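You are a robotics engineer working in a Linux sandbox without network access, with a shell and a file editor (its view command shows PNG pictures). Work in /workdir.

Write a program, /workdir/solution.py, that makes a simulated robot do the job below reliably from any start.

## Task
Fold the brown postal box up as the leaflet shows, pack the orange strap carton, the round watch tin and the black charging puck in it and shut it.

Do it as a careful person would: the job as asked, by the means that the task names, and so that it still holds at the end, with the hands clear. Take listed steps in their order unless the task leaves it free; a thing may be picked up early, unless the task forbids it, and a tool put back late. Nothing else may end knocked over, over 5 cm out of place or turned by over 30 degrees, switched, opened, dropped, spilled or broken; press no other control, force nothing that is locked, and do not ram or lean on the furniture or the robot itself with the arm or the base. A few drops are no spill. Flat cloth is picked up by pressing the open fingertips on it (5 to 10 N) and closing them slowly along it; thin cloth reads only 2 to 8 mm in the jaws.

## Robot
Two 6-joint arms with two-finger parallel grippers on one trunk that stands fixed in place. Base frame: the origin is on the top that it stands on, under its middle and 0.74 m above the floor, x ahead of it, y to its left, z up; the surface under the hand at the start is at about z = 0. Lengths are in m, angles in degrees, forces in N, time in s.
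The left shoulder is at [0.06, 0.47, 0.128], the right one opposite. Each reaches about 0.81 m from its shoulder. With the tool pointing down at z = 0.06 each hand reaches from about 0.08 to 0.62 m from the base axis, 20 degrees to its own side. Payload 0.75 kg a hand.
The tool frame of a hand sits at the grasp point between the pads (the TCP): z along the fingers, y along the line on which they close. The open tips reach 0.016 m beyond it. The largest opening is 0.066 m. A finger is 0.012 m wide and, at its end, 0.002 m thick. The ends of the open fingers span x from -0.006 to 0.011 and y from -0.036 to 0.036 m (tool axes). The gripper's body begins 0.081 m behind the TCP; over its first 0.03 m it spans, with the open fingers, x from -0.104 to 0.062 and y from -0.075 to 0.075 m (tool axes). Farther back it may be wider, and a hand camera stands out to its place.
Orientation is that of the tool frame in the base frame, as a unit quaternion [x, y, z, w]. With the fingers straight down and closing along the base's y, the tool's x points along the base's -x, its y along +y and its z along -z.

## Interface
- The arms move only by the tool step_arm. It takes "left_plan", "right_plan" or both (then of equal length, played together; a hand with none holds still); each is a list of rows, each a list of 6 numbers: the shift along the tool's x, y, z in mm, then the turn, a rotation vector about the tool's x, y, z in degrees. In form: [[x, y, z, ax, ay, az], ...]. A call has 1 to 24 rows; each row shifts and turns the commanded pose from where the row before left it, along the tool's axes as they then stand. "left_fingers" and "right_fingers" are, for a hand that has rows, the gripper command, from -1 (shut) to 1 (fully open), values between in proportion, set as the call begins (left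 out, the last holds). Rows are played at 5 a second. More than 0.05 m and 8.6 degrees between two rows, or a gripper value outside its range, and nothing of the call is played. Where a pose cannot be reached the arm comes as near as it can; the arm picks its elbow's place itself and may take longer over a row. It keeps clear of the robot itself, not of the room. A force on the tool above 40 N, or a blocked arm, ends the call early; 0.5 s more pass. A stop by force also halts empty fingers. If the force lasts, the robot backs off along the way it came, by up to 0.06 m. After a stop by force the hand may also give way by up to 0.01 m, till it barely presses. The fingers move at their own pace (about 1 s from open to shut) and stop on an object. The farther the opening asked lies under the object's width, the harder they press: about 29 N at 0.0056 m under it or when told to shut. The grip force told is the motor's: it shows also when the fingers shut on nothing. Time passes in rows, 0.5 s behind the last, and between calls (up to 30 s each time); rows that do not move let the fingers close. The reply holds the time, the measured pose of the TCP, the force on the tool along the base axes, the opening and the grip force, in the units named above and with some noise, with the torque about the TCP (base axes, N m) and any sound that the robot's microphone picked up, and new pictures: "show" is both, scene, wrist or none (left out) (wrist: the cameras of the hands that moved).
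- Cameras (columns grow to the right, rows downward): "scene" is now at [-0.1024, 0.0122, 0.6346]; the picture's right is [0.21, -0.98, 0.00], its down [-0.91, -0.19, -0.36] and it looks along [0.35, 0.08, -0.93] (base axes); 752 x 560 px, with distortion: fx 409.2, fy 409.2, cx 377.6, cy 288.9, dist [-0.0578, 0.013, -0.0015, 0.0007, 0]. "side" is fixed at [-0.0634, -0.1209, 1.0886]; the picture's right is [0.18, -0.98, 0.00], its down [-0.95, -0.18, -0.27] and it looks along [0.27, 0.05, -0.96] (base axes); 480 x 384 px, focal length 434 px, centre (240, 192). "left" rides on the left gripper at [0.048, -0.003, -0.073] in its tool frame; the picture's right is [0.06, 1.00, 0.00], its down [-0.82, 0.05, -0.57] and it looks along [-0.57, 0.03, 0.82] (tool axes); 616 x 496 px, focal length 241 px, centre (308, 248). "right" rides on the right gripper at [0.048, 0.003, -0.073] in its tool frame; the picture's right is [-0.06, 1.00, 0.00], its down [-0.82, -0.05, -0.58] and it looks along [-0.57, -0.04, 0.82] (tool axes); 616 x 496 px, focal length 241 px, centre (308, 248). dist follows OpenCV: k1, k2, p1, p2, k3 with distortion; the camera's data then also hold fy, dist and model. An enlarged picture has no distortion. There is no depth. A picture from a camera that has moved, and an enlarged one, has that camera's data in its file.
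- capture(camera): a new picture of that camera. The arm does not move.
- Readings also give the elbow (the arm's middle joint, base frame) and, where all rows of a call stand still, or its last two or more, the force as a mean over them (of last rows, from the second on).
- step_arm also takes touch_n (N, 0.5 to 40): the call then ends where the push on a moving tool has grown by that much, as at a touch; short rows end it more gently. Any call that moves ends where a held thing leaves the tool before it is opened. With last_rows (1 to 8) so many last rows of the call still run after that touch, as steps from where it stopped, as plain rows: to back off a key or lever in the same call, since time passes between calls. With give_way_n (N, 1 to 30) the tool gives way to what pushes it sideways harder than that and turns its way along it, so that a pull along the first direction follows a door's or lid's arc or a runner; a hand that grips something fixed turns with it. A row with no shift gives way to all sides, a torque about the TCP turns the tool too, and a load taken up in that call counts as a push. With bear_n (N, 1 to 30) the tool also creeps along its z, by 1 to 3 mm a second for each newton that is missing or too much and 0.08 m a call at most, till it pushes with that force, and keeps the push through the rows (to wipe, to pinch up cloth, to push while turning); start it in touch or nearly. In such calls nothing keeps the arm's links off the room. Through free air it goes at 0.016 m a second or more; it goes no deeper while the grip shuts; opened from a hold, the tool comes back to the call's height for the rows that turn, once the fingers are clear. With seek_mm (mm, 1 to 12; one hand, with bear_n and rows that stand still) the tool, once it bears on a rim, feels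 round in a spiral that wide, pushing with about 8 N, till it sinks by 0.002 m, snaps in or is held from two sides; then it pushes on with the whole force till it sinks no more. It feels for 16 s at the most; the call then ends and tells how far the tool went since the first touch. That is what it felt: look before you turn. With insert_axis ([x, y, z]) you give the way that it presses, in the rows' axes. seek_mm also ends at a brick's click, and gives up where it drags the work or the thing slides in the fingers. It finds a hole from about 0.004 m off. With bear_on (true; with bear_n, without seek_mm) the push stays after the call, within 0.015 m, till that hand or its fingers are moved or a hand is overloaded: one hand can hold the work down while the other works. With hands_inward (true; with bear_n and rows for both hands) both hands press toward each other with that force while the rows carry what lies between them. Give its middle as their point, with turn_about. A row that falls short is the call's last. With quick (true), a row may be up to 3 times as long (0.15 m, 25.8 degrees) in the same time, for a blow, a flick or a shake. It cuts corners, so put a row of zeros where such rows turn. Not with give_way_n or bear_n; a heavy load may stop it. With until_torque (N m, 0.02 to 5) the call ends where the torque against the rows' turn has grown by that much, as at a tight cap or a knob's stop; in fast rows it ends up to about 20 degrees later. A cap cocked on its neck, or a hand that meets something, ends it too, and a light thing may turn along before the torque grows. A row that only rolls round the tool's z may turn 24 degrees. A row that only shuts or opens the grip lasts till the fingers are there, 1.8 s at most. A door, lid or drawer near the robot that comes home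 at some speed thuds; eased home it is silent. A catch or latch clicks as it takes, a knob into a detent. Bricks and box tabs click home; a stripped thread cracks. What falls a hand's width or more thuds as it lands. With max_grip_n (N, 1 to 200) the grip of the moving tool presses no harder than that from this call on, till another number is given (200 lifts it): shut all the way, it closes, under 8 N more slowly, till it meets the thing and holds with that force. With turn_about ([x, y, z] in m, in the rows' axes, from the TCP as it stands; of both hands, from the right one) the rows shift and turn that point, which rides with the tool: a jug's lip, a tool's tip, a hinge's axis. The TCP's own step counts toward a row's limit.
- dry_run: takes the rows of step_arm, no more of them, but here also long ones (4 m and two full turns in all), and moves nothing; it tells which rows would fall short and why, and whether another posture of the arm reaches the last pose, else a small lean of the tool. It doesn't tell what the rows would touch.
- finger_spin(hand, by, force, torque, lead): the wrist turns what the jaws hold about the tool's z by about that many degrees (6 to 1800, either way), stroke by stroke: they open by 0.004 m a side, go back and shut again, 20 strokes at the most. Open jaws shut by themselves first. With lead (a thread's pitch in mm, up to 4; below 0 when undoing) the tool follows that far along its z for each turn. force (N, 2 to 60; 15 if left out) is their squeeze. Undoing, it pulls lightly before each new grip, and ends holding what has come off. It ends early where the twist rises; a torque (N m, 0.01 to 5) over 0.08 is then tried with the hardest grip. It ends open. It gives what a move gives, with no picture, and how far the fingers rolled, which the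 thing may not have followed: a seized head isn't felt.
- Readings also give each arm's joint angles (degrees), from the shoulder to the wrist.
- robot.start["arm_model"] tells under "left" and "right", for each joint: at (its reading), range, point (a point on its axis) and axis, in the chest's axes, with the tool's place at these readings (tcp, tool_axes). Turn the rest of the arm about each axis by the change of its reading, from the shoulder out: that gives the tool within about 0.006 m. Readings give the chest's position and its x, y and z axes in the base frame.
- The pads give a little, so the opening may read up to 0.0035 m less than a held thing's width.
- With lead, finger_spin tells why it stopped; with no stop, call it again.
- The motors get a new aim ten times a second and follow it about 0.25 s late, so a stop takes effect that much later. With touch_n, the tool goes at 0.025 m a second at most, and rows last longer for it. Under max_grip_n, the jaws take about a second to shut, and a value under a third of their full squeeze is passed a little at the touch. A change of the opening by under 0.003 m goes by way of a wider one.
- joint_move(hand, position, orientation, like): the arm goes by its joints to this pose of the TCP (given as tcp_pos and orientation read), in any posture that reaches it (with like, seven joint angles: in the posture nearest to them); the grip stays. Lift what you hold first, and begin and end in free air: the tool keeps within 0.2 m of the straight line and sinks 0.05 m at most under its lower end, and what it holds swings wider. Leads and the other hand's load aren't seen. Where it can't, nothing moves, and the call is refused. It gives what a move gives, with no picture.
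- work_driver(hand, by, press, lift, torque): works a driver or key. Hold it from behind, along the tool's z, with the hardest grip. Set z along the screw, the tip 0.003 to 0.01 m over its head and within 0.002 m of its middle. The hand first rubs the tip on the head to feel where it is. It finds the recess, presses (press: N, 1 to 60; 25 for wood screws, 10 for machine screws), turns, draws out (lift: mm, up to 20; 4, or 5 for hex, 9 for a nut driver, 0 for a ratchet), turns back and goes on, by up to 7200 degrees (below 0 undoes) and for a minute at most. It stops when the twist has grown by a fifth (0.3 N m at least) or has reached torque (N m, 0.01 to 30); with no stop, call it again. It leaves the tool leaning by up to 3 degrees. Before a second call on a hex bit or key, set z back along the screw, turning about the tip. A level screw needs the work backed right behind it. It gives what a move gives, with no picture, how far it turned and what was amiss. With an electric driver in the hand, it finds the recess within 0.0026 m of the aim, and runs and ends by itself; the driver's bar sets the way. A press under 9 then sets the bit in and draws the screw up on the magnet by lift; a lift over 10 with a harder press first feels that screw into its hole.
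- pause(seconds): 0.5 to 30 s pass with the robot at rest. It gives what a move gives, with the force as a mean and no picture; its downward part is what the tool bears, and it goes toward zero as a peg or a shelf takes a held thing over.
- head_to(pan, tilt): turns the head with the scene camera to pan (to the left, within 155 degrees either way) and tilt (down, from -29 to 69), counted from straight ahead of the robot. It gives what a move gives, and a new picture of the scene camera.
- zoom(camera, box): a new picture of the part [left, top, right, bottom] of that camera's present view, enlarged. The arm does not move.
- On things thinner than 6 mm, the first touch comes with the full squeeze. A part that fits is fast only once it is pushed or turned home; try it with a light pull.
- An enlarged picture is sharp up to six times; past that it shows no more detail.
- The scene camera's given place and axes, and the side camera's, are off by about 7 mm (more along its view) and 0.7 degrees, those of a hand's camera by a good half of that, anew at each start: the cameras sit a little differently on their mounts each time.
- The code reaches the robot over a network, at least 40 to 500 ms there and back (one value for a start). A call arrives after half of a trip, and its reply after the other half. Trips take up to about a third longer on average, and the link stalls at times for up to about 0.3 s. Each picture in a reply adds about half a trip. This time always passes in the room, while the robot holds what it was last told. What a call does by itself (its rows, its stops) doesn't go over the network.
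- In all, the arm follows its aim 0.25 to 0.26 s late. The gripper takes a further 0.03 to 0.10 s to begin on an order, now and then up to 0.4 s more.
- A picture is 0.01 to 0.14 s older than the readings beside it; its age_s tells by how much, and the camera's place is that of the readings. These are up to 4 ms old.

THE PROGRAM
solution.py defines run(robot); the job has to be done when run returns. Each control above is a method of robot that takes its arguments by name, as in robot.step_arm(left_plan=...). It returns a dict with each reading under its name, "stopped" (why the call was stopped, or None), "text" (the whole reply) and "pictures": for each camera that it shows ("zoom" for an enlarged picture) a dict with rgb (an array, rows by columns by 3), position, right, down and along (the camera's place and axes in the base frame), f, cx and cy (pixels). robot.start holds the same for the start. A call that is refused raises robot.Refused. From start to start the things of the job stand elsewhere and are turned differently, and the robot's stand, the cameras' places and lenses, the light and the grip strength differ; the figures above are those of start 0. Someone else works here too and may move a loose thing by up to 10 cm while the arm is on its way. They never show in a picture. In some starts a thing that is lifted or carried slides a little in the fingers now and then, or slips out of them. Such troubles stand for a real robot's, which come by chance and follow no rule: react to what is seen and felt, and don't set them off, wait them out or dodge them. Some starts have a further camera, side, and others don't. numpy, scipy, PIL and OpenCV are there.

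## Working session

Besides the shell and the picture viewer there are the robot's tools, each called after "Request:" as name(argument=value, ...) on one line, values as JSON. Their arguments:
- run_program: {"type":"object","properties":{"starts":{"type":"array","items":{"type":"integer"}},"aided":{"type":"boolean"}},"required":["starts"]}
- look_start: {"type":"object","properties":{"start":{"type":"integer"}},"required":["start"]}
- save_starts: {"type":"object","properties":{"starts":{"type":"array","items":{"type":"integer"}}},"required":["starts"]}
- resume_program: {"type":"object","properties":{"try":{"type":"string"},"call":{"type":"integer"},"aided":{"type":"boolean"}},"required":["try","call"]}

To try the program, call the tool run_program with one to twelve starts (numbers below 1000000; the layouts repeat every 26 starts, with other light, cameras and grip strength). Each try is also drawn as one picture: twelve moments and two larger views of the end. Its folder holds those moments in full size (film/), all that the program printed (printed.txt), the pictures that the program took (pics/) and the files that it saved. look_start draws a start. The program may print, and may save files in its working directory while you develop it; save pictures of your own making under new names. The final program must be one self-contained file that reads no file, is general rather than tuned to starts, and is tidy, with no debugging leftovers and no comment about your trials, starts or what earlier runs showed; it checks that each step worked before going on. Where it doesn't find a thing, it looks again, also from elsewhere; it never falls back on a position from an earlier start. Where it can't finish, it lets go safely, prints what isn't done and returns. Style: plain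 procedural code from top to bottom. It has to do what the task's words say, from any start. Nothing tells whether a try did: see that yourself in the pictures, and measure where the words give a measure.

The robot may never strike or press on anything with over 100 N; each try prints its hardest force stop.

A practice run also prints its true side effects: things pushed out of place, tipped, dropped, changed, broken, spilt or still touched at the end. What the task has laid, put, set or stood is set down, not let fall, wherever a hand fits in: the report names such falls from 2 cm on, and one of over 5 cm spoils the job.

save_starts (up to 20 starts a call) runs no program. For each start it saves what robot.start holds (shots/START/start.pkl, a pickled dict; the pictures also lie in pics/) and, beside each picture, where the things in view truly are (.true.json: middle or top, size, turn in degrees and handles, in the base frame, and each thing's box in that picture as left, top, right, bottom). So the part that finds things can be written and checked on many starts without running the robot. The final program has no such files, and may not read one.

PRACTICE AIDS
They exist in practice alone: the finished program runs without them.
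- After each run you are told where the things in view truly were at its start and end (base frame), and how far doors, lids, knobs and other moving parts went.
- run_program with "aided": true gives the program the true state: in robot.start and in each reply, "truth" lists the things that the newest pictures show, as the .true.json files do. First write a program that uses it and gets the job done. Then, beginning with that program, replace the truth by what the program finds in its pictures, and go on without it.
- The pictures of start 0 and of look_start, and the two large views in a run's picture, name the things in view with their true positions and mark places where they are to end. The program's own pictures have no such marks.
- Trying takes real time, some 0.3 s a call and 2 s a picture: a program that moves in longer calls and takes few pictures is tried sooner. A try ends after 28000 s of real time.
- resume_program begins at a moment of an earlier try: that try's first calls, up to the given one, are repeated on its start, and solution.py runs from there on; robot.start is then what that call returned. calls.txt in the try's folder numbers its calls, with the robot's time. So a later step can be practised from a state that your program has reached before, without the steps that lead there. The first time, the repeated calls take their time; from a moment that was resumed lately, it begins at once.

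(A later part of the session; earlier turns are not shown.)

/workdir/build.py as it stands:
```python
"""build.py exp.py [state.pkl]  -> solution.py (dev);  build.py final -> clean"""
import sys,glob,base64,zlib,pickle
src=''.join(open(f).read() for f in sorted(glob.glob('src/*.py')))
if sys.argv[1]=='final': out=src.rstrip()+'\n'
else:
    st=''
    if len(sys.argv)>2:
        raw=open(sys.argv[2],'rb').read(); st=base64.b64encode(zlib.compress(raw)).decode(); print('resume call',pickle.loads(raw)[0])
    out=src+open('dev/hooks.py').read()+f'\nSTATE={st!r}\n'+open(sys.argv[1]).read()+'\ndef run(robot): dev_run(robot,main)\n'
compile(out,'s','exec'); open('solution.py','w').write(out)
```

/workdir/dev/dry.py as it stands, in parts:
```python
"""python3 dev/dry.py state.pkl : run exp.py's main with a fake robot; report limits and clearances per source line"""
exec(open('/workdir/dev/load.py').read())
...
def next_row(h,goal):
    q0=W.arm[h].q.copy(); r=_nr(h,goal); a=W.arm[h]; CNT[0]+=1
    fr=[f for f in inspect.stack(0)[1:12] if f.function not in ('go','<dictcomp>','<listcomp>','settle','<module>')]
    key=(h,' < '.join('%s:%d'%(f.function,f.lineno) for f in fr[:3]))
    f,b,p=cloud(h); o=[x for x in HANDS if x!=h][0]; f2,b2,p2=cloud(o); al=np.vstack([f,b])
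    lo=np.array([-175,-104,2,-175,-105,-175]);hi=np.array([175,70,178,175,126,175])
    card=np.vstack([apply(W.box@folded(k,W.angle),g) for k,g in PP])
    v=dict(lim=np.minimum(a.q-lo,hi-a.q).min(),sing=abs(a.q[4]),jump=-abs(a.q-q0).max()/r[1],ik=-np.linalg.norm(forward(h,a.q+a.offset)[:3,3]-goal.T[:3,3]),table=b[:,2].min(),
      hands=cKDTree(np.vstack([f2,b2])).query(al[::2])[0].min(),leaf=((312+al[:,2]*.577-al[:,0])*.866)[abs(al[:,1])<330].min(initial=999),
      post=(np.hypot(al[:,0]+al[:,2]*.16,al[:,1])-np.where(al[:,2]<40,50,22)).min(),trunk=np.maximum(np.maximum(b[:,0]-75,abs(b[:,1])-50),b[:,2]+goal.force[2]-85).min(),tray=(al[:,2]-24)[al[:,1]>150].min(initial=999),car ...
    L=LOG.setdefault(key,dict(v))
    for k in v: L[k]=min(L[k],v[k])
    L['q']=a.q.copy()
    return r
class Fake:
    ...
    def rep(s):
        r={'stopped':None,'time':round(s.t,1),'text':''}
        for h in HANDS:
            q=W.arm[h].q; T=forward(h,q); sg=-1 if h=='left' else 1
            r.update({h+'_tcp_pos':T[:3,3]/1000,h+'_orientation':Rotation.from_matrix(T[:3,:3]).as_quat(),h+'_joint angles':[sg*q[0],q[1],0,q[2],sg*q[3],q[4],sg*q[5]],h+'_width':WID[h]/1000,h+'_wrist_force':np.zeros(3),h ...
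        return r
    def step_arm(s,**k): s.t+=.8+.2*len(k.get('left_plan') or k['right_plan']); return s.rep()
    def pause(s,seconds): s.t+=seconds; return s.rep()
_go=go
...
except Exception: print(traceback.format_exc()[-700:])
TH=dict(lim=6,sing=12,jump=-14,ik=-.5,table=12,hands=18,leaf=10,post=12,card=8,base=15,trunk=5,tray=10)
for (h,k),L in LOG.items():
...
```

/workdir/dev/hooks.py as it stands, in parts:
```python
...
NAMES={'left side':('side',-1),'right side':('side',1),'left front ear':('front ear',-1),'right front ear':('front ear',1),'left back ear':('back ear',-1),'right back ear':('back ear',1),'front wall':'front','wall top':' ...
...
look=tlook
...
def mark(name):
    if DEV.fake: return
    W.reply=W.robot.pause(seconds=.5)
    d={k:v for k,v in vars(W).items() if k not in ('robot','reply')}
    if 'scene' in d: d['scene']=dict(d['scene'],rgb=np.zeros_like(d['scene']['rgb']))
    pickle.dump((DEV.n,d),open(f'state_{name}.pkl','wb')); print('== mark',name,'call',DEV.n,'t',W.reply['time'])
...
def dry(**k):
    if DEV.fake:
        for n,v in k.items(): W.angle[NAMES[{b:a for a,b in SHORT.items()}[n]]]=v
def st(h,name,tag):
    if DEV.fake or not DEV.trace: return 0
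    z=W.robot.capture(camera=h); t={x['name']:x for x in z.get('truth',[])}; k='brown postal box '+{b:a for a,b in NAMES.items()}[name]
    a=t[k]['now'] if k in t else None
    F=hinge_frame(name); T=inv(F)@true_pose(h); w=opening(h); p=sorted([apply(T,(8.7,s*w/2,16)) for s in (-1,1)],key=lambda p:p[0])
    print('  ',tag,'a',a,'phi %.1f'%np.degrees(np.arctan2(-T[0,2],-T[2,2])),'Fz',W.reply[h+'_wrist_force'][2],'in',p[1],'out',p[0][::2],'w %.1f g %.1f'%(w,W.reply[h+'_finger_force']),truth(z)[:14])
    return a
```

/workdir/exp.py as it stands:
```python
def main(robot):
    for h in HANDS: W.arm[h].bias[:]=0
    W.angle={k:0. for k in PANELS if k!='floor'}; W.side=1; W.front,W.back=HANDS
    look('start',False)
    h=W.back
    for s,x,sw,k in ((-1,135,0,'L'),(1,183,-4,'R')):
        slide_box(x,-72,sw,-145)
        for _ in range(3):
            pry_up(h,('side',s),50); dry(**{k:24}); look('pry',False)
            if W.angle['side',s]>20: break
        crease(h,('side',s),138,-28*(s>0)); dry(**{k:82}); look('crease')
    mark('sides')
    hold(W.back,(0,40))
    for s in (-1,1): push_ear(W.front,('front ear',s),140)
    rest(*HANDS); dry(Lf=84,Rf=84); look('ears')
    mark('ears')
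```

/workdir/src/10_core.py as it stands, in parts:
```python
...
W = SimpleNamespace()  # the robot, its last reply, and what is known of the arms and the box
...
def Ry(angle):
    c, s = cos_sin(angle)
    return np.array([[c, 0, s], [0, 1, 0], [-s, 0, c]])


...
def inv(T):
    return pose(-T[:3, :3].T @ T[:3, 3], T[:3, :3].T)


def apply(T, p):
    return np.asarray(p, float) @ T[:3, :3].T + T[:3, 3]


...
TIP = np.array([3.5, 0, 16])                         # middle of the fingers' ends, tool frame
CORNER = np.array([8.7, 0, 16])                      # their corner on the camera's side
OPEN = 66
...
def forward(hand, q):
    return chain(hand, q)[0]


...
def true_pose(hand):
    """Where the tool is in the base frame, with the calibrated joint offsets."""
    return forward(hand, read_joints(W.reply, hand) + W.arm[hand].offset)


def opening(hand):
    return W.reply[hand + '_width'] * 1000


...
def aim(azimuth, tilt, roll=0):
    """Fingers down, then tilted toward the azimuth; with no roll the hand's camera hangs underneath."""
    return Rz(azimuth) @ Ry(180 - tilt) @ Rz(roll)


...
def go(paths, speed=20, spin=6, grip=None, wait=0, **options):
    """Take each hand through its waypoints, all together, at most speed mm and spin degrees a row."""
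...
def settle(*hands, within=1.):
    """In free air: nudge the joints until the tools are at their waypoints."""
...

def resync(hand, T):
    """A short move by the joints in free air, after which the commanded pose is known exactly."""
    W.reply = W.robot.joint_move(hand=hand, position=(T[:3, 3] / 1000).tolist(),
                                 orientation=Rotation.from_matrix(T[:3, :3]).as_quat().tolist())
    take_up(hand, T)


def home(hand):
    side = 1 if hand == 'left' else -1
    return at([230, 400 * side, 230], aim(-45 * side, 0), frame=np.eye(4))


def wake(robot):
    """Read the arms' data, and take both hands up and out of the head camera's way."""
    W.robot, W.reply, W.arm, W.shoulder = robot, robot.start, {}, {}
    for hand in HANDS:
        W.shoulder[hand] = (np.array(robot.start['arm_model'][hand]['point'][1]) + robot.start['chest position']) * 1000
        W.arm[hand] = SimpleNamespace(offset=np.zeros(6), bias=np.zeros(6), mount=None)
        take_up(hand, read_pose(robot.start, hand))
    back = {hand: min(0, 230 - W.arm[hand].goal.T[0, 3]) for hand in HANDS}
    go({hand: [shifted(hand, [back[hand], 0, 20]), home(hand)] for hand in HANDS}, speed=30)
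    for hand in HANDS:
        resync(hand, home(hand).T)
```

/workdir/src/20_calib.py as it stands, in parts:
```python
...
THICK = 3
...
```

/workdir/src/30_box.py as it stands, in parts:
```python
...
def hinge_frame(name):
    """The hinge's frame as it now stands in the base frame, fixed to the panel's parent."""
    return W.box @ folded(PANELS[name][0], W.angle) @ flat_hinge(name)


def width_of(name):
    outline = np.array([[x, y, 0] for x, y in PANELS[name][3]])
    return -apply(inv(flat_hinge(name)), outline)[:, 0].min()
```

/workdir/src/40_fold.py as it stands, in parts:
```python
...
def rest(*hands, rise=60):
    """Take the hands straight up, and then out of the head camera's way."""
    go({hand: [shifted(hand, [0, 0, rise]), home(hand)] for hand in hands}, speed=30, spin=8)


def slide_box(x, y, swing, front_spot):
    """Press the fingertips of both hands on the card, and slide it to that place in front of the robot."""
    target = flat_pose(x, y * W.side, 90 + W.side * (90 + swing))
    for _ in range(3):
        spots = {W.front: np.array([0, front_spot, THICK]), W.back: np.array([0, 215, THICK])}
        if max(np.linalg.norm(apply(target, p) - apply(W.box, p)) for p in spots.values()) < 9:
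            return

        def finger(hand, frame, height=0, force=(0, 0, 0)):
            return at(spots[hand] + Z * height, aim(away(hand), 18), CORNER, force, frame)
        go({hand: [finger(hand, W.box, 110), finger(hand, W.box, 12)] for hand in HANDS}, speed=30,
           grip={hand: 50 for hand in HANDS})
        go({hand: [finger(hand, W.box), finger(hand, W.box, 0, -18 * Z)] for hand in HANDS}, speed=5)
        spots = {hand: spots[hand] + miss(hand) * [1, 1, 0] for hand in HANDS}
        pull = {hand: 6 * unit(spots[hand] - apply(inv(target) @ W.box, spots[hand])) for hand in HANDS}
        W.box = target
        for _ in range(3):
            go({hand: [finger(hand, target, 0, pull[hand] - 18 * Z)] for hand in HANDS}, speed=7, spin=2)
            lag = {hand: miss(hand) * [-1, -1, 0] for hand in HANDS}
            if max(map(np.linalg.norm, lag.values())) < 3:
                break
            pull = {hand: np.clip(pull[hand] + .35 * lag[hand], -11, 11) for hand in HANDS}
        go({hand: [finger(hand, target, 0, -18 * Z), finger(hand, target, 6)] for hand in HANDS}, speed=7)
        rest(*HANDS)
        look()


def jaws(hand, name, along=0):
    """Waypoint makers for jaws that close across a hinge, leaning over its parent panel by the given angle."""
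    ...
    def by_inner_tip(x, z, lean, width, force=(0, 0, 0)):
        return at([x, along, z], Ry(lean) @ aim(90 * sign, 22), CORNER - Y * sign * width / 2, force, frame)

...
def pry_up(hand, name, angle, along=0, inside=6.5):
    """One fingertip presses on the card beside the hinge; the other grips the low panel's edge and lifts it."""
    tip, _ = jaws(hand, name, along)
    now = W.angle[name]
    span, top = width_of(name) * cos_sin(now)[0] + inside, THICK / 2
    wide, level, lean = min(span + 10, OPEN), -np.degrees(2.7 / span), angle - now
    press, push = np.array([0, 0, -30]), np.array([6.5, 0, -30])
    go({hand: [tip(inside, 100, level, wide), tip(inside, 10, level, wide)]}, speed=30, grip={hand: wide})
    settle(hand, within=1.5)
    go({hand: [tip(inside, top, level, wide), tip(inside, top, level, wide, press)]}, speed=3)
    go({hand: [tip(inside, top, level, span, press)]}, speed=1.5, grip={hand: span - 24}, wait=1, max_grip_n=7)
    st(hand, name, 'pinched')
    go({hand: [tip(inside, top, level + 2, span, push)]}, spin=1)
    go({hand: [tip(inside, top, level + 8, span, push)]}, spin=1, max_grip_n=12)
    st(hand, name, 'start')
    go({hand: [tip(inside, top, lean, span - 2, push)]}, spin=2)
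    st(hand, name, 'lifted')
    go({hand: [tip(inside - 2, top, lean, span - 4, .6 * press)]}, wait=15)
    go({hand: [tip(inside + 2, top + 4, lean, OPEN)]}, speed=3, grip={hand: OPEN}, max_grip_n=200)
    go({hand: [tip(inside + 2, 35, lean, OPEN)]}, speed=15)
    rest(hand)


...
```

```bash
cd /workdir
python3 - <<'E'
s=open('src/40_fold.py').read()
s=s.replace("aim(90 * sign, 22), CORNER - Y * sign * width / 2","aim(90 * sign, 0), TIP - Y * sign * width / 2")
s=s.replace("""for hand in hands}, speed=30, spin=8)
""","""for hand in hands}, speed=30, spin=8)
    for hand in hands:
        resync(hand)
""")
a=s.index("    wide, level, lean = min"); b=s.index("    go({hand: [tip(inside, top, lean, span - 2, push)]}, spin=2)")
s=s[:a]+'''    wide, lean = min(span + 10, OPEN), angle - now
    press, push = np.array([0, 0, -30]), np.array([6, 0, -30])
    go({hand: [tip(inside, 100, -2, wide), tip(inside, 10, -2, wide)]}, speed=30, grip={hand: wide})
    settle(hand, within=1.5)
    go({hand: [tip(inside, top, -2, wide), tip(inside, top, -2, wide, press)]}, speed=3)
    go({hand: [tip(inside, top, -2, span, press)]}, speed=1.5, grip={hand: span - 24}, wait=2, max_grip_n=7)
    st(hand, name, 'pinched')
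    go({hand: [tip(inside, top, -3.4, span, push), tip(inside, top, 0, span, push)]}, spin=1)
    go({hand: [tip(inside, top, 6, span, push)]}, spin=1, max_grip_n=12)
    st(hand, name, 'start')
'''+s[b:]
s=s.replace("np.array([0, 215, THICK])","np.array([0, 185, THICK])")
open('src/40_fold.py','w').write(s)
s=open('src/10_core.py').read()
a=s.index("def resync"); b=s.index("def home")
s=s[:a]+'''def resync(hand):
    """In free air: go to the waypoint by the joints, after which the commanded pose is known exactly."""
    arm = W.arm[hand]
    arm.command = forward(hand, arm.q)
    W.reply = W.robot.joint_move(hand=hand, position=(arm.command[:3, 3] / 1000).tolist(),
                                 orientation=Rotation.from_matrix(arm.command[:3, :3]).as_quat().tolist())
    arm.bias, arm.way = np.zeros(6), np.zeros(6)


'''+s[b:]
s=s.replace("resync(hand, home(hand).T)","resync(hand)")
open('src/10_core.py','w').write(s)
s=open('dev/hooks.py').read()
s=s.replace("p=sorted([apply(T,(8.7,s*w/2,16))","p=sorted([apply(T,(3.5,s*w/2,16))")
open('dev/hooks.py','w').write(s)
s=open('dev/dry.py').read()
s=s.replace("post=(np.hypot(al[:,0]+al[:,2]*.16,al[:,1])-np.where(al[:,2]<40,50,22)).min(),trunk=np.maximum(np.maximum(b[:,0]-75,abs(b[:,1])-50),b[:,2]+goal.force[2]-85).min()","post=(np.hypot(al[:,0]+al[:,2]*.16,al[:,1])-35).min(),trunk=np.linalg.norm(al+goal.force*[2.5,2.5,1]-[0,0,57],axis=1).min()-65").replace("base=15,trunk=5","base=25,trunk=8").replace("post=12","post=6")
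s=s.replace("    def pause(s","    def joint_move(s,**k): s.t+=.8; return s.rep()\n    def pause(s")
open('dev/dry.py','w').write(s)
E
sed -i "s/pry_up(h,('side',s),50)/pry_up(h,('side',s),50,-30*(s>0))/; s/(1,183,-4,'R')/(1,188,-4,'R')/; s/-28\*(s>0)/-35*(s>0)/" exp.py; python3 dev/dry.py runs/009_start0/state_cal.pkl && python3 build.py exp.py runs/009_start0/state_cal.pkl
```

```text
r pry_up:64 < main:9 {'trunk': 6} [89, 16, 110, -4, 54, 6]
r pry_up:66 < main:9 {'trunk': -10} [89, 17, 111, -4, 53, 6]
r pry_up:67 < main:9 {'trunk': -9} [88, 17, 111, -4, 53, 5]
r pry_up:69 < main:9 {'trunk': -4} [87, 17, 111, -2, 53, 3]
r pry_up:70 < main:9 {'trunk': 5} [83, 16, 111, 5, 53, -5]
r pry_up:72 < main:9 {'trunk': -6} [62, 29, 104, 44, 78, -45]
r pry_up:74 < main:9 {'trunk': -3} [62, 29, 104, 44, 78, -45]
r crease:88 < main:11 {'post': 6} [104, 4, 129, -47, 36, 50]
r crease:94 < main:11 {'jump': -19} [54, 20, 125, 65, 60, -67]
l push_ear:119 < main:14 {'leaf': 10} [-74, 24, 101, -30, 34, 60]
time 211.60000000000008
resume call 25
```

Request:
resume_program(try="009_start0", call=25, aided=true)

```text
start 0: the program ran to its end; ended at 341 s after 180 calls; force stops 1, the hardest at 40 N; side effects: post box is still touched; post box right front ear is still touched; picture: runs/026_start0/film.png
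truly, at the start (base frame, m): brown postal box middle [0.195, -0.045, 0.002], turned 164.0 degrees; orange strap carton middle [0.11, 0.253, 0.013], turned 111.0 degrees; brown postal box inside top [0.195, -0.047, 0.003], turned 164.0 degrees; round watch tin middle [0.038, 0.229, 0.014], turned 108.0 degrees; black charging puck middle [0.179, 0.275, 0.013], turned 108.0 degrees; brown postal box left lid wing middle [0.239, -0.254, 0.002], turned to 0.0 degrees (shut 90.0, open 0.0); goods tray middle [0.11, 0.253, 0.006], turned 108.0 degrees; brown postal box lid flap middle [0.12, -0.307, 0.002], turned to 0.0 degrees (shut 90.0, open 0.0); brown postal box left back ear middle [0.275, -0.167, 0.002], turned to 0.0 degrees (shut 90.0, open 0.0); brown postal box inner wall middle [0.236, 0.099, 0.002], turned to 0.0 degrees (shut 90.0, open 0.0); brown postal box lid middle [0.144, -0.224, 0.002], turned to 0.0 degrees (shut 90.0, open 0.0); brown postal box wall top middle [0.229, 0.073, 0.002], turned to -0.0 degrees (shut 90.0, open 0.0); brown postal box front wall middle [0.221, 0.047, 0.002], turned to -0.0 degrees (shut 90.0, open 0.0); brown postal box left front ear middle [0.328, 0.018, 0.002], turned to -0.0 degrees (shut 90.0, open 0.0); brown postal box right front ear middle [0.116, 0.079, 0.002], turned to -0.0 degrees (shut 90.0, open 0.0); postal box leaflet middle [0.464, -0.016, 0.133], turned -83.0 degrees
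truly, at the end (base frame, m): brown postal box middle [0.196, -0.077, 0.002], turned 177.0 degrees; orange strap carton middle [0.11, 0.253, 0.013], turned 111.0 degrees; brown postal box inside top [0.195, -0.079, 0.003], turned 177.0 degrees; round watch tin middle [0.038, 0.229, 0.014], turned 108.0 degrees; black charging puck middle [0.179, 0.275, 0.013], turned 108.0 degrees; brown postal box right front ear middle [0.091, 0.027, 0.002], turned to -0.0 degrees (shut 90.0, open 0.0); brown postal box back wall middle [0.19, -0.172, 0.002], turned to 0.1 degrees (shut 90.0, open 0.0); brown postal box front wall middle [0.201, 0.019, 0.002], turned to -0.0 degrees (shut 90.0, open 0.0); brown postal box wall top middle [0.203, 0.046, 0.002], turned to -0.0 degrees (shut 90.0, open 0.0); brown postal box left side middle [0.287, -0.082, 0.025], turned to 76.6 degrees (shut 90.0, open 0.0); brown postal box inner wall middle [0.205, 0.073, 0.002], turned to 0.1 degrees (shut 90.0, open 0.0); brown postal box left back ear middle [0.282, -0.177, 0.025], turned to -1.0 degrees (shut 90.0, open 0.0); brown postal box right side middle [0.085, -0.07, 0.002], turned to 0.0 degrees (shut 90.0, open 0.0); brown postal box right back ear middle [0.079, -0.165, 0.002], turned to 0.2 degrees (shut 90.0, open 0.0); brown postal box left front ear middle [0.264, -0.008, 0.032], turned to 80.3 degrees (shut 90.0, open 0.0); brown postal box lid middle [0.184, -0.263, 0.002], turned to -0.1 degrees (shut 90.0, open 0.0)
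truly, parts that move: brown postal box left lid wing turns from 90 (shut) to 0 (open) degrees: 0 at the start, 0 to 0.3 on the way, 0.2 at the end; brown postal box lid flap turns from 90 (shut) to 0 (open) degrees: 0 at the start, 0 to 0.4 on the way, 0.4 at the end; brown postal box left back ear turns from 90 (shut) to 0 (open) degrees: 0 at the start, -5.9 to 0.1 on the way, -1 at the end; brown postal box inner wall turns from 90 (shut) to 0 (open) degrees: 0 at the start, 0 to 0.4 on the way, 0.1 at the end; brown postal box lid turns from 90 (shut) to 0 (open) degrees: 0 at the start, -0.1 to 0.1 on the way, -0.1 at the end; brown postal box wall top turns from 90 (shut) to 0 (open) degrees: -0 at the start, -0.4 to -0 on the way, -0 at the end; brown postal box front wall turns from 90 (shut) to 0 (open) degrees: -0 at the start, -0 to 0.4 on the way, -0 at the end; brown postal box left front ear turns from 90 (shut) to 0 (open) degrees: -0 at the start, -5.7 to 145.6 on the way, 80.3 at the end
,-0 L=81 
LOOK  181.2 box 183,-71,176 moved 5,-1,0 L=80 
   pinched a 0.2 phi -1.8 Fz 27.2 in [  6.  -30.8   0.6] out [-46.9  -1. ] w 52.9 g 7.1 dbox 0,0,-0 L=
   start a 8.4 phi 5.1 Fz 25.8 in [  6.  -30.7   0.9] out [-46.    5.6] w 52.2 g 10.7 dbox 0,0,-0 L=
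   lifted a 0.6 phi 47.2 Fz 20.3 in [  7.  -31.9   3. ] out [-11.8  23.3] w 27.7 g 0.1 dbox -1,2,-0 L
LOOK pry 213.1 box 184,-73,176 moved -1,2,-0 L=80 
   pinched a 0.6 phi -1.8 Fz 27.5 in [  6.6 -30.6   0.6] out [-47.7  -1.1] w 54.4 g 5.8 dbox 1,0,-0 L=
   start a 9.1 phi 5.5 Fz 25.0 in [  6.8 -30.4   0.8] out [-46.6   5.9] w 53.6 g 10.2 dbox 0,0,-0 L=
   lifted a 0.2 phi 46.7 Fz 20.2 in [  8.4 -33.3   3. ] out [-10.4  23. ] w 27.4 g 0.3 dbox -0,1,-0 L
LOOK pry 244.8 box 184,-74,176 moved -0,1,-0 L=80 
   pinched a 0.2 phi -2.0 Fz 25.0 in [  7.9 -31.1   0.7] out [-47.2  -1.2] w 55.1 g 6.4 dbox 0,0,-0 L=
   start a 9.1 phi 5.2 Fz 25.6 in [  7.7 -30.7   0.9] out [-46.5   5.8] w 54.4 g 10.8 dbox 0,0,-0 L=
   lifted a 0.1 phi 46.7 Fz 20.1 in [  8.6 -32.    2.9] out [-10.1  22.9] w 27.4 g 0.1 dbox -0,1,-0 L
LOOK pry 276.8 box 184,-75,176 moved -0,1,-0 L=80 
   astride a 0.1 phi -20.2 Fz 17.8 in [-37.2 -35.7   7.4] out [-57.1   0.1] w 21.2 g 0.1 dbox 0,0,-0 L=
   shut a -0.0 phi -19.8 Fz -4.8 in [ -5.9 -38.4  10.2] out [-5.9 10.2] w 0.0 g 22.1 dbox -7,-0,1 L
   over a -0.0 phi 47.4 Fz 1.8 in [ 14.1 -37.3   8.6] out [14.1  8.6] w 0.0 g 22.3 dbox -7,-0,1 L
LOOK crease 305.4 box 191,-75,177 moved -7,-0,1 L=80 
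== mark sides call 193 t 307.1
   ear l miss [0.1 0.5 1.3] F [-2.6  5.6 -2.5] w 0.0 dbox 0,0,-1 L=77 Lf=139 Lb=-1
 in (-1,1): push_ear(W.front,('front ear',s),140)
                     ~~~~~~~~^^^^^^^^^^^^^^^^^^^^^^^^^^^^^
  File "solution.py", line 689, in push_ear
    go({hand: [finger(now, 13)] + [finger(a, force=1 + a / 50) for a in np.linspace(now, angle, 10)]}, speed=7)
    ~~^^^^^^^^^^^^^^^^^^^^^^^^^^^^^^^^^^^^^^^^^^^^^^^^^^^^^^^^^^^^^^^^^^^^^^^^^^^^^^^^^^^^^^^^^^^^^^^^^^^^^^^^^
  File "solution.py", line 224, in go
    play({hand: plan + [[0.] * 6] * wait for hand, plan in rows.items()}, grip, **options)
    ~~~~^^^^^^^^^^^^^^^^^^^^^^^^^^^^^^^^^^^^^^^^^^^^^^^^^^^^^^^^^^^^^^^^^^^^^^^^^^^^^^^^^^
  File "solution.py", line 232, in play
    raise Failed('the arm was stopped: ' + W.reply['stopped'])
<run_path>.Failed: the arm was stopped: stopped in row 8 (left hand): the force on the tool passed its limit at 40 N (the readings are from after the stop); the commanded pose is now the measured one
```

```bash
cd /workdir && head -12 runs/026_start0/printed.txt | cut -c1-150
```

```text
LOOK start 31.4 box 189,-43,164 moved 0,0,-0  
LOOK  52.0 box 144,-68,176 moved -9,-4,-4  
LOOK  69.8 box 138,-71,178 moved -3,-1,-2  
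   pinched a 0.2 phi -2.0 Fz 29.4 in [5.7 0.5 2. ] out [-47.5   0.2] w 53.3 g 6.1 dbox 0,0,-0 
   start a 8.8 phi 5.2 Fz 27.0 in [5.8 0.6 1.7] out [-46.6   6.5] w 52.6 g 10.4 dbox 0,0,-0 L=
   lifted a 7.3 phi 46.6 Fz 22.0 in [6.  1.6 2.3] out [-12.5  21.9] w 27.0 g 0.0 dbox 1,-1,-0 L
LOOK pry 104.0 box 137,-71,178 moved 1,0,-0 L=7 
   pinched a 7.4 phi -2.1 Fz 29.8 in [ 7.6 -0.1  1.7] out [-47.1  -0.3] w 54.7 g 6.9 dbox 0,0,-0 L=
   start a 16.2 phi 5.2 Fz 27.7 in [ 7.8 -0.3  1.8] out [-46.    6.7] w 54.0 g 10.1 dbox 0,-1,-0 L
   lifted a 52.6 phi 40.6 Fz 25.8 in [3.8 0.7 2.5] out [-30.9  32.2] w 45.7 g 9.2 dbox 3,-1,-1 L
LOOK pry 135.0 box 132,-71,177 moved 5,0,-1 L=26 
   astride a 25.8 phi -19.8 Fz 10.9 in [-10.7   0.2  14.9] out [-44.9   2.5] w 36.4 g 0.1 dbox 0,0,-0 L=
```

```bash
cd /workdir && cat > exp.py <<'E'
def s2(h,name,tag):
    z=W.robot.capture(camera=h); t={x['name']:x for x in z.get('truth',[])}; k='brown postal box '+{b:a for a,b in NAMES.items()}[name]
    a=t[k]['now'] if k in t else 0
    F=hinge_frame(name); T=inv(F)@true_pose(h); w=opening(h); p=sorted([apply(T,(3.5,s*w/2,16)) for s in (-1,1)],key=lambda p:p[0])
    o=Ry(-a)@(p[0]-[0,0,p[1][2]-1.5])
    print('  ',tag,'a',a,'phi %.1f'%np.degrees(np.arctan2(-T[0,2],-T[2,2])),'ov %.2f'%(1.5-o[2]),'in',p[1],'dy %.2f'%(p[0][1]-p[1][1]),'w %.1f g %.1f'%(w,W.reply[h+'_finger_force']),'F',F[:3,:3].T@W.reply[h+'_wrist_force'])
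def pry(hand,name,along=0,inside=6.5,G=12,P=6):
    tip, _ = jaws(hand, name, along)
    span, top = width_of(name) + inside, THICK / 2
    wide = min(span + 10, OPEN)
    press, push = np.array([0, 0, -30]), np.array([P, 0, -30])
    go({hand: [tip(inside, 100, -2, wide), tip(inside, 10, -2, wide)]}, speed=30, grip={hand: wide})
    settle(hand, within=1.5)
    go({hand: [tip(inside, top, -2, wide), tip(inside, top, -2, wide, press)]}, speed=3)
    go({hand: [tip(inside, top, -2, span, press)]}, speed=1.5, grip={hand: span - 24}, wait=2, max_grip_n=7); s2(hand,name,'pinch')
    go({hand: [tip(inside, top, -3.4, span, push)]}, spin=1); s2(hand,name,'back')
    go({hand: [tip(inside, top, 0, span, push)]}, spin=1); s2(hand,name,'0')
    for f in (3,6,8,10,12,15,18,22,26,31):
        go({hand: [tip(inside, top, f, span, push)]}, spin=2,max_grip_n=G); s2(hand,name,'f%d'%f)
        if opening(hand)<span-14: break
    go({hand: [tip(inside + 2, top + 4, f, OPEN)]}, speed=3, grip={hand: OPEN}, max_grip_n=200)
    go({hand: [tip(inside + 2, 35, f, OPEN)]}, speed=15)
    rest(hand); look('pry',False)
def main(robot):
    look('start',False)
    slide_box(188,-72,-4,-145)
    mark('B')
    pry(W.back,('side',1),-30)
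    pry(W.back,('wing',1),0)
E
python3 build.py exp.py runs/020_start0/state_A.pkl
```

```text
resume call 62
```

Request:
resume_program(try="020_start0", call=62, aided=true)

```text
start 0: the program ran to its end; ended at 155 s after 68 calls; force stops 0; side effects: none; picture: runs/027_start0/film.png
truly, at the start (base frame, m): brown postal box middle [0.195, -0.045, 0.002], turned 164.0 degrees; orange strap carton middle [0.11, 0.253, 0.013], turned 111.0 degrees; brown postal box inside top [0.195, -0.047, 0.003], turned 164.0 degrees; round watch tin middle [0.038, 0.229, 0.014], turned 108.0 degrees; black charging puck middle [0.179, 0.275, 0.013], turned 108.0 degrees; brown postal box left lid wing middle [0.239, -0.254, 0.002], turned to 0.0 degrees (shut 90.0, open 0.0); goods tray middle [0.11, 0.253, 0.006], turned 108.0 degrees; brown postal box lid flap middle [0.12, -0.307, 0.002], turned to 0.0 degrees (shut 90.0, open 0.0); brown postal box left back ear middle [0.275, -0.167, 0.002], turned to 0.0 degrees (shut 90.0, open 0.0); brown postal box inner wall middle [0.236, 0.099, 0.002], turned to 0.0 degrees (shut 90.0, open 0.0); brown postal box lid middle [0.144, -0.224, 0.002], turned to 0.0 degrees (shut 90.0, open 0.0); brown postal box wall top middle [0.229, 0.073, 0.002], turned to -0.0 degrees (shut 90.0, open 0.0); brown postal box front wall middle [0.221, 0.047, 0.002], turned to -0.0 degrees (shut 90.0, open 0.0); brown postal box left front ear middle [0.328, 0.018, 0.002], turned to -0.0 degrees (shut 90.0, open 0.0); brown postal box right front ear middle [0.116, 0.079, 0.002], turned to -0.0 degrees (shut 90.0, open 0.0); postal box leaflet middle [0.464, -0.016, 0.133], turned -83.0 degrees
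truly, at the end (base frame, m): brown postal box middle [0.196, -0.078, 0.002], turned 178.0 degrees; orange strap carton middle [0.11, 0.253, 0.013], turned 111.0 degrees; brown postal box inside top [0.196, -0.079, 0.003], turned 178.0 degrees; round watch tin middle [0.038, 0.229, 0.014], turned 108.0 degrees; black charging puck middle [0.179, 0.275, 0.013], turned 108.0 degrees; brown postal box lid flap middle [0.184, -0.35, 0.002], turned to 0.3 degrees (shut 90.0, open 0.0); brown postal box left lid wing middle [0.288, -0.271, 0.002], turned to 0.3 degrees (shut 90.0, open 0.0); brown postal box lid middle [0.188, -0.264, 0.002], turned to 0.0 degrees (shut 90.0, open 0.0); goods tray middle [0.11, 0.253, 0.006], turned 108.0 degrees; brown postal box right lid wing middle [0.088, -0.262, 0.002], turned to 0.6 degrees (shut 90.0, open 0.0); brown postal box back wall middle [0.192, -0.173, 0.002], turned to -0.1 degrees (shut 90.0, open 0.0); brown postal box left back ear middle [0.302, -0.177, 0.002], turned to 0.1 degrees (shut 90.0, open 0.0); brown postal box right back ear middle [0.082, -0.168, 0.002], turned to 0.2 degrees (shut 90.0, open 0.0); brown postal box inner wall middle [0.202, 0.072, 0.002], turned to 0.1 degrees (shut 90.0, open 0.0); brown postal box left side middle [0.307, -0.082, 0.002], turned to 0.0 degrees (shut 90.0, open 0.0); brown postal box wall top middle [0.201, 0.046, 0.002], turned to -0.2 degrees (shut 90.0, open 0.0)
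truly, parts that move: brown postal box left lid wing turns from 90 (shut) to 0 (open) degrees: 0 at the start, 0 to 0.3 on the way, 0.3 at the end; brown postal box lid flap turns from 90 (shut) to 0 (open) degrees: 0 at the start, 0 to 0.3 on the way, 0.3 at the end; brown postal box left back ear turns from 90 (shut) to 0 (open) degrees: 0 at the start, 0 to 0.1 on the way, 0.1 at the end; brown postal box inner wall turns from 90 (shut) to 0 (open) degrees: 0 at the start, 0 to 0.3 on the way, 0.1 at the end; brown postal box lid turns from 90 (shut) to 0 (open) degrees: 0 at the start, -0.1 to 0.1 on the way, 0 at the end; brown postal box wall top turns from 90 (shut) to 0 (open) degrees: -0 at the start, -0.3 to 0.2 on the way, -0.2 at the end; brown postal box front wall turns from 90 (shut) to 0 (open) degrees: -0 at the start, -0 to -0 on the way, 0 at the end; brown postal box left front ear turns from 90 (shut) to 0 (open) degrees: -0 at the start, -0 to 0.1 on the way, 0.1 at the end
LOOK start 80.8 box 166,-76,180 moved 0,0,-0  
LOOK  99.4 box 184,-73,177 moved 4,1,1  
== mark B call 80 t 101.1
   pinch a 0.2 phi -1.9 ov 1.87 in [  5.6 -30.5   0.6] dy 0.52 w 52.9 g 4.7 F [-0.4  4.2 28. ]
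   back a 0.0 phi -2.7 ov 2.46 in [  5.5 -30.5   0.6] dy 0.45 w 52.9 g 5.1 F [-4.2 -3.5 24.3]
   0 a 2.6 phi -0.4 ov 2.50 in [  5.8 -30.3   0.6] dy 0.29 w 52.9 g 4.5 F [-5.2  5.1 27. ]
   f3 a 5.8 phi 2.5 ov 2.42 in [  5.7 -30.    0.6] dy 0.19 w 52.6 g 10.9 F [-5.6  3.3 27.1]
   f6 a 9.1 phi 5.5 ov 2.42 in [  5.9 -30.2   0.8] dy 0.10 w 52.6 g 10.7 F [-6.6 -3.2 22. ]
   f8 a 11.1 phi 7.3 ov 2.38 in [  5.6 -30.    0.9] dy 0.09 w 52.2 g 10.4 F [-5.6  4.  25.2]
   f10 a 13.1 phi 9.2 ov 2.27 in [  5.9 -30.2   1.3] dy -0.29 w 52.2 g 9.8 F [-6.2 -1.8 22.2]
   f12 a 0.1 phi 10.7 ov -5.57 in [  5.9 -30.3   1.3] dy -0.13 w 30.2 g 0.0 F [ 0.4  4.9 20.4]
LOOK pry 128.8 box 185,-74,177 moved -1,1,-0  
   pinch a 0.3 phi -1.8 ov 1.51 in [ 4.7 -1.3  0.7] dy 0.15 w 41.8 g 7.9 F [ 3.6  4.5 21.4]
   back a 0.0 phi -3.2 ov 2.33 in [ 4.7 -1.5  0.8] dy 0.22 w 41.8 g 7.5 F [-2.1  4.  18.8]
   0 a 3.2 phi -0.3 ov 2.33 in [ 4.7 -1.3  0.8] dy 0.03 w 41.8 g 7.6 F [-4.2  6.2 17.9]
   f3 a 6.3 phi 2.6 ov 2.20 in [ 4.6 -1.4  0.8] dy -0.10 w 41.4 g 10.4 F [-5.5 -0.8 18.4]
   f6 a 9.2 phi 5.4 ov 2.03 in [ 4.6 -1.1  1. ] dy -0.24 w 41.4 g 10.7 F [-5.9  0.9 17.8]
   f8 a 10.9 phi 7.3 ov 1.80 in [ 4.5 -1.1  1.1] dy -0.42 w 41.4 g 11.0 F [-6.7 -0.  18.5]
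   f10 a 0.2 phi 8.7 ov -3.25 in [ 1.9 -2.4  1.1] dy -0.13 w 22.0 g 0.4 F [ 0.1  1.9 13.6]
LOOK pry 154.0 box 191,-76,178 moved -6,2,1
```

```bash
cd /workdir && ls && wc -l src/* dev/* exp.py build.py
```

```text
build.py
dev
exp.py
pics
runs
shots
solution.py
src
start0
v
    293 src/10_core.py
    225 src/20_calib.py
     52 src/30_box.py
    123 src/40_fold.py
     42 dev/base.py
  11675 dev/cal.pkl
     66 dev/dry.py
     23 dev/geom.py
    108 dev/hooks.py
    127 dev/id_left.npy
    128 dev/id_right.npy
     27 dev/kin0.py
     43 dev/lib0.py
      4 dev/load.py
     22 dev/montage.py
     70 dev/move0.py
      9 dev/t.py
     26 dev/t1.py
     12 dev/t2.py
     13 dev/t3.py
     11 dev/t4.py
     15 dev/t_cal.py
     53 dev/vis0.py
     29 exp.py
     10 build.py
  13206 total
```

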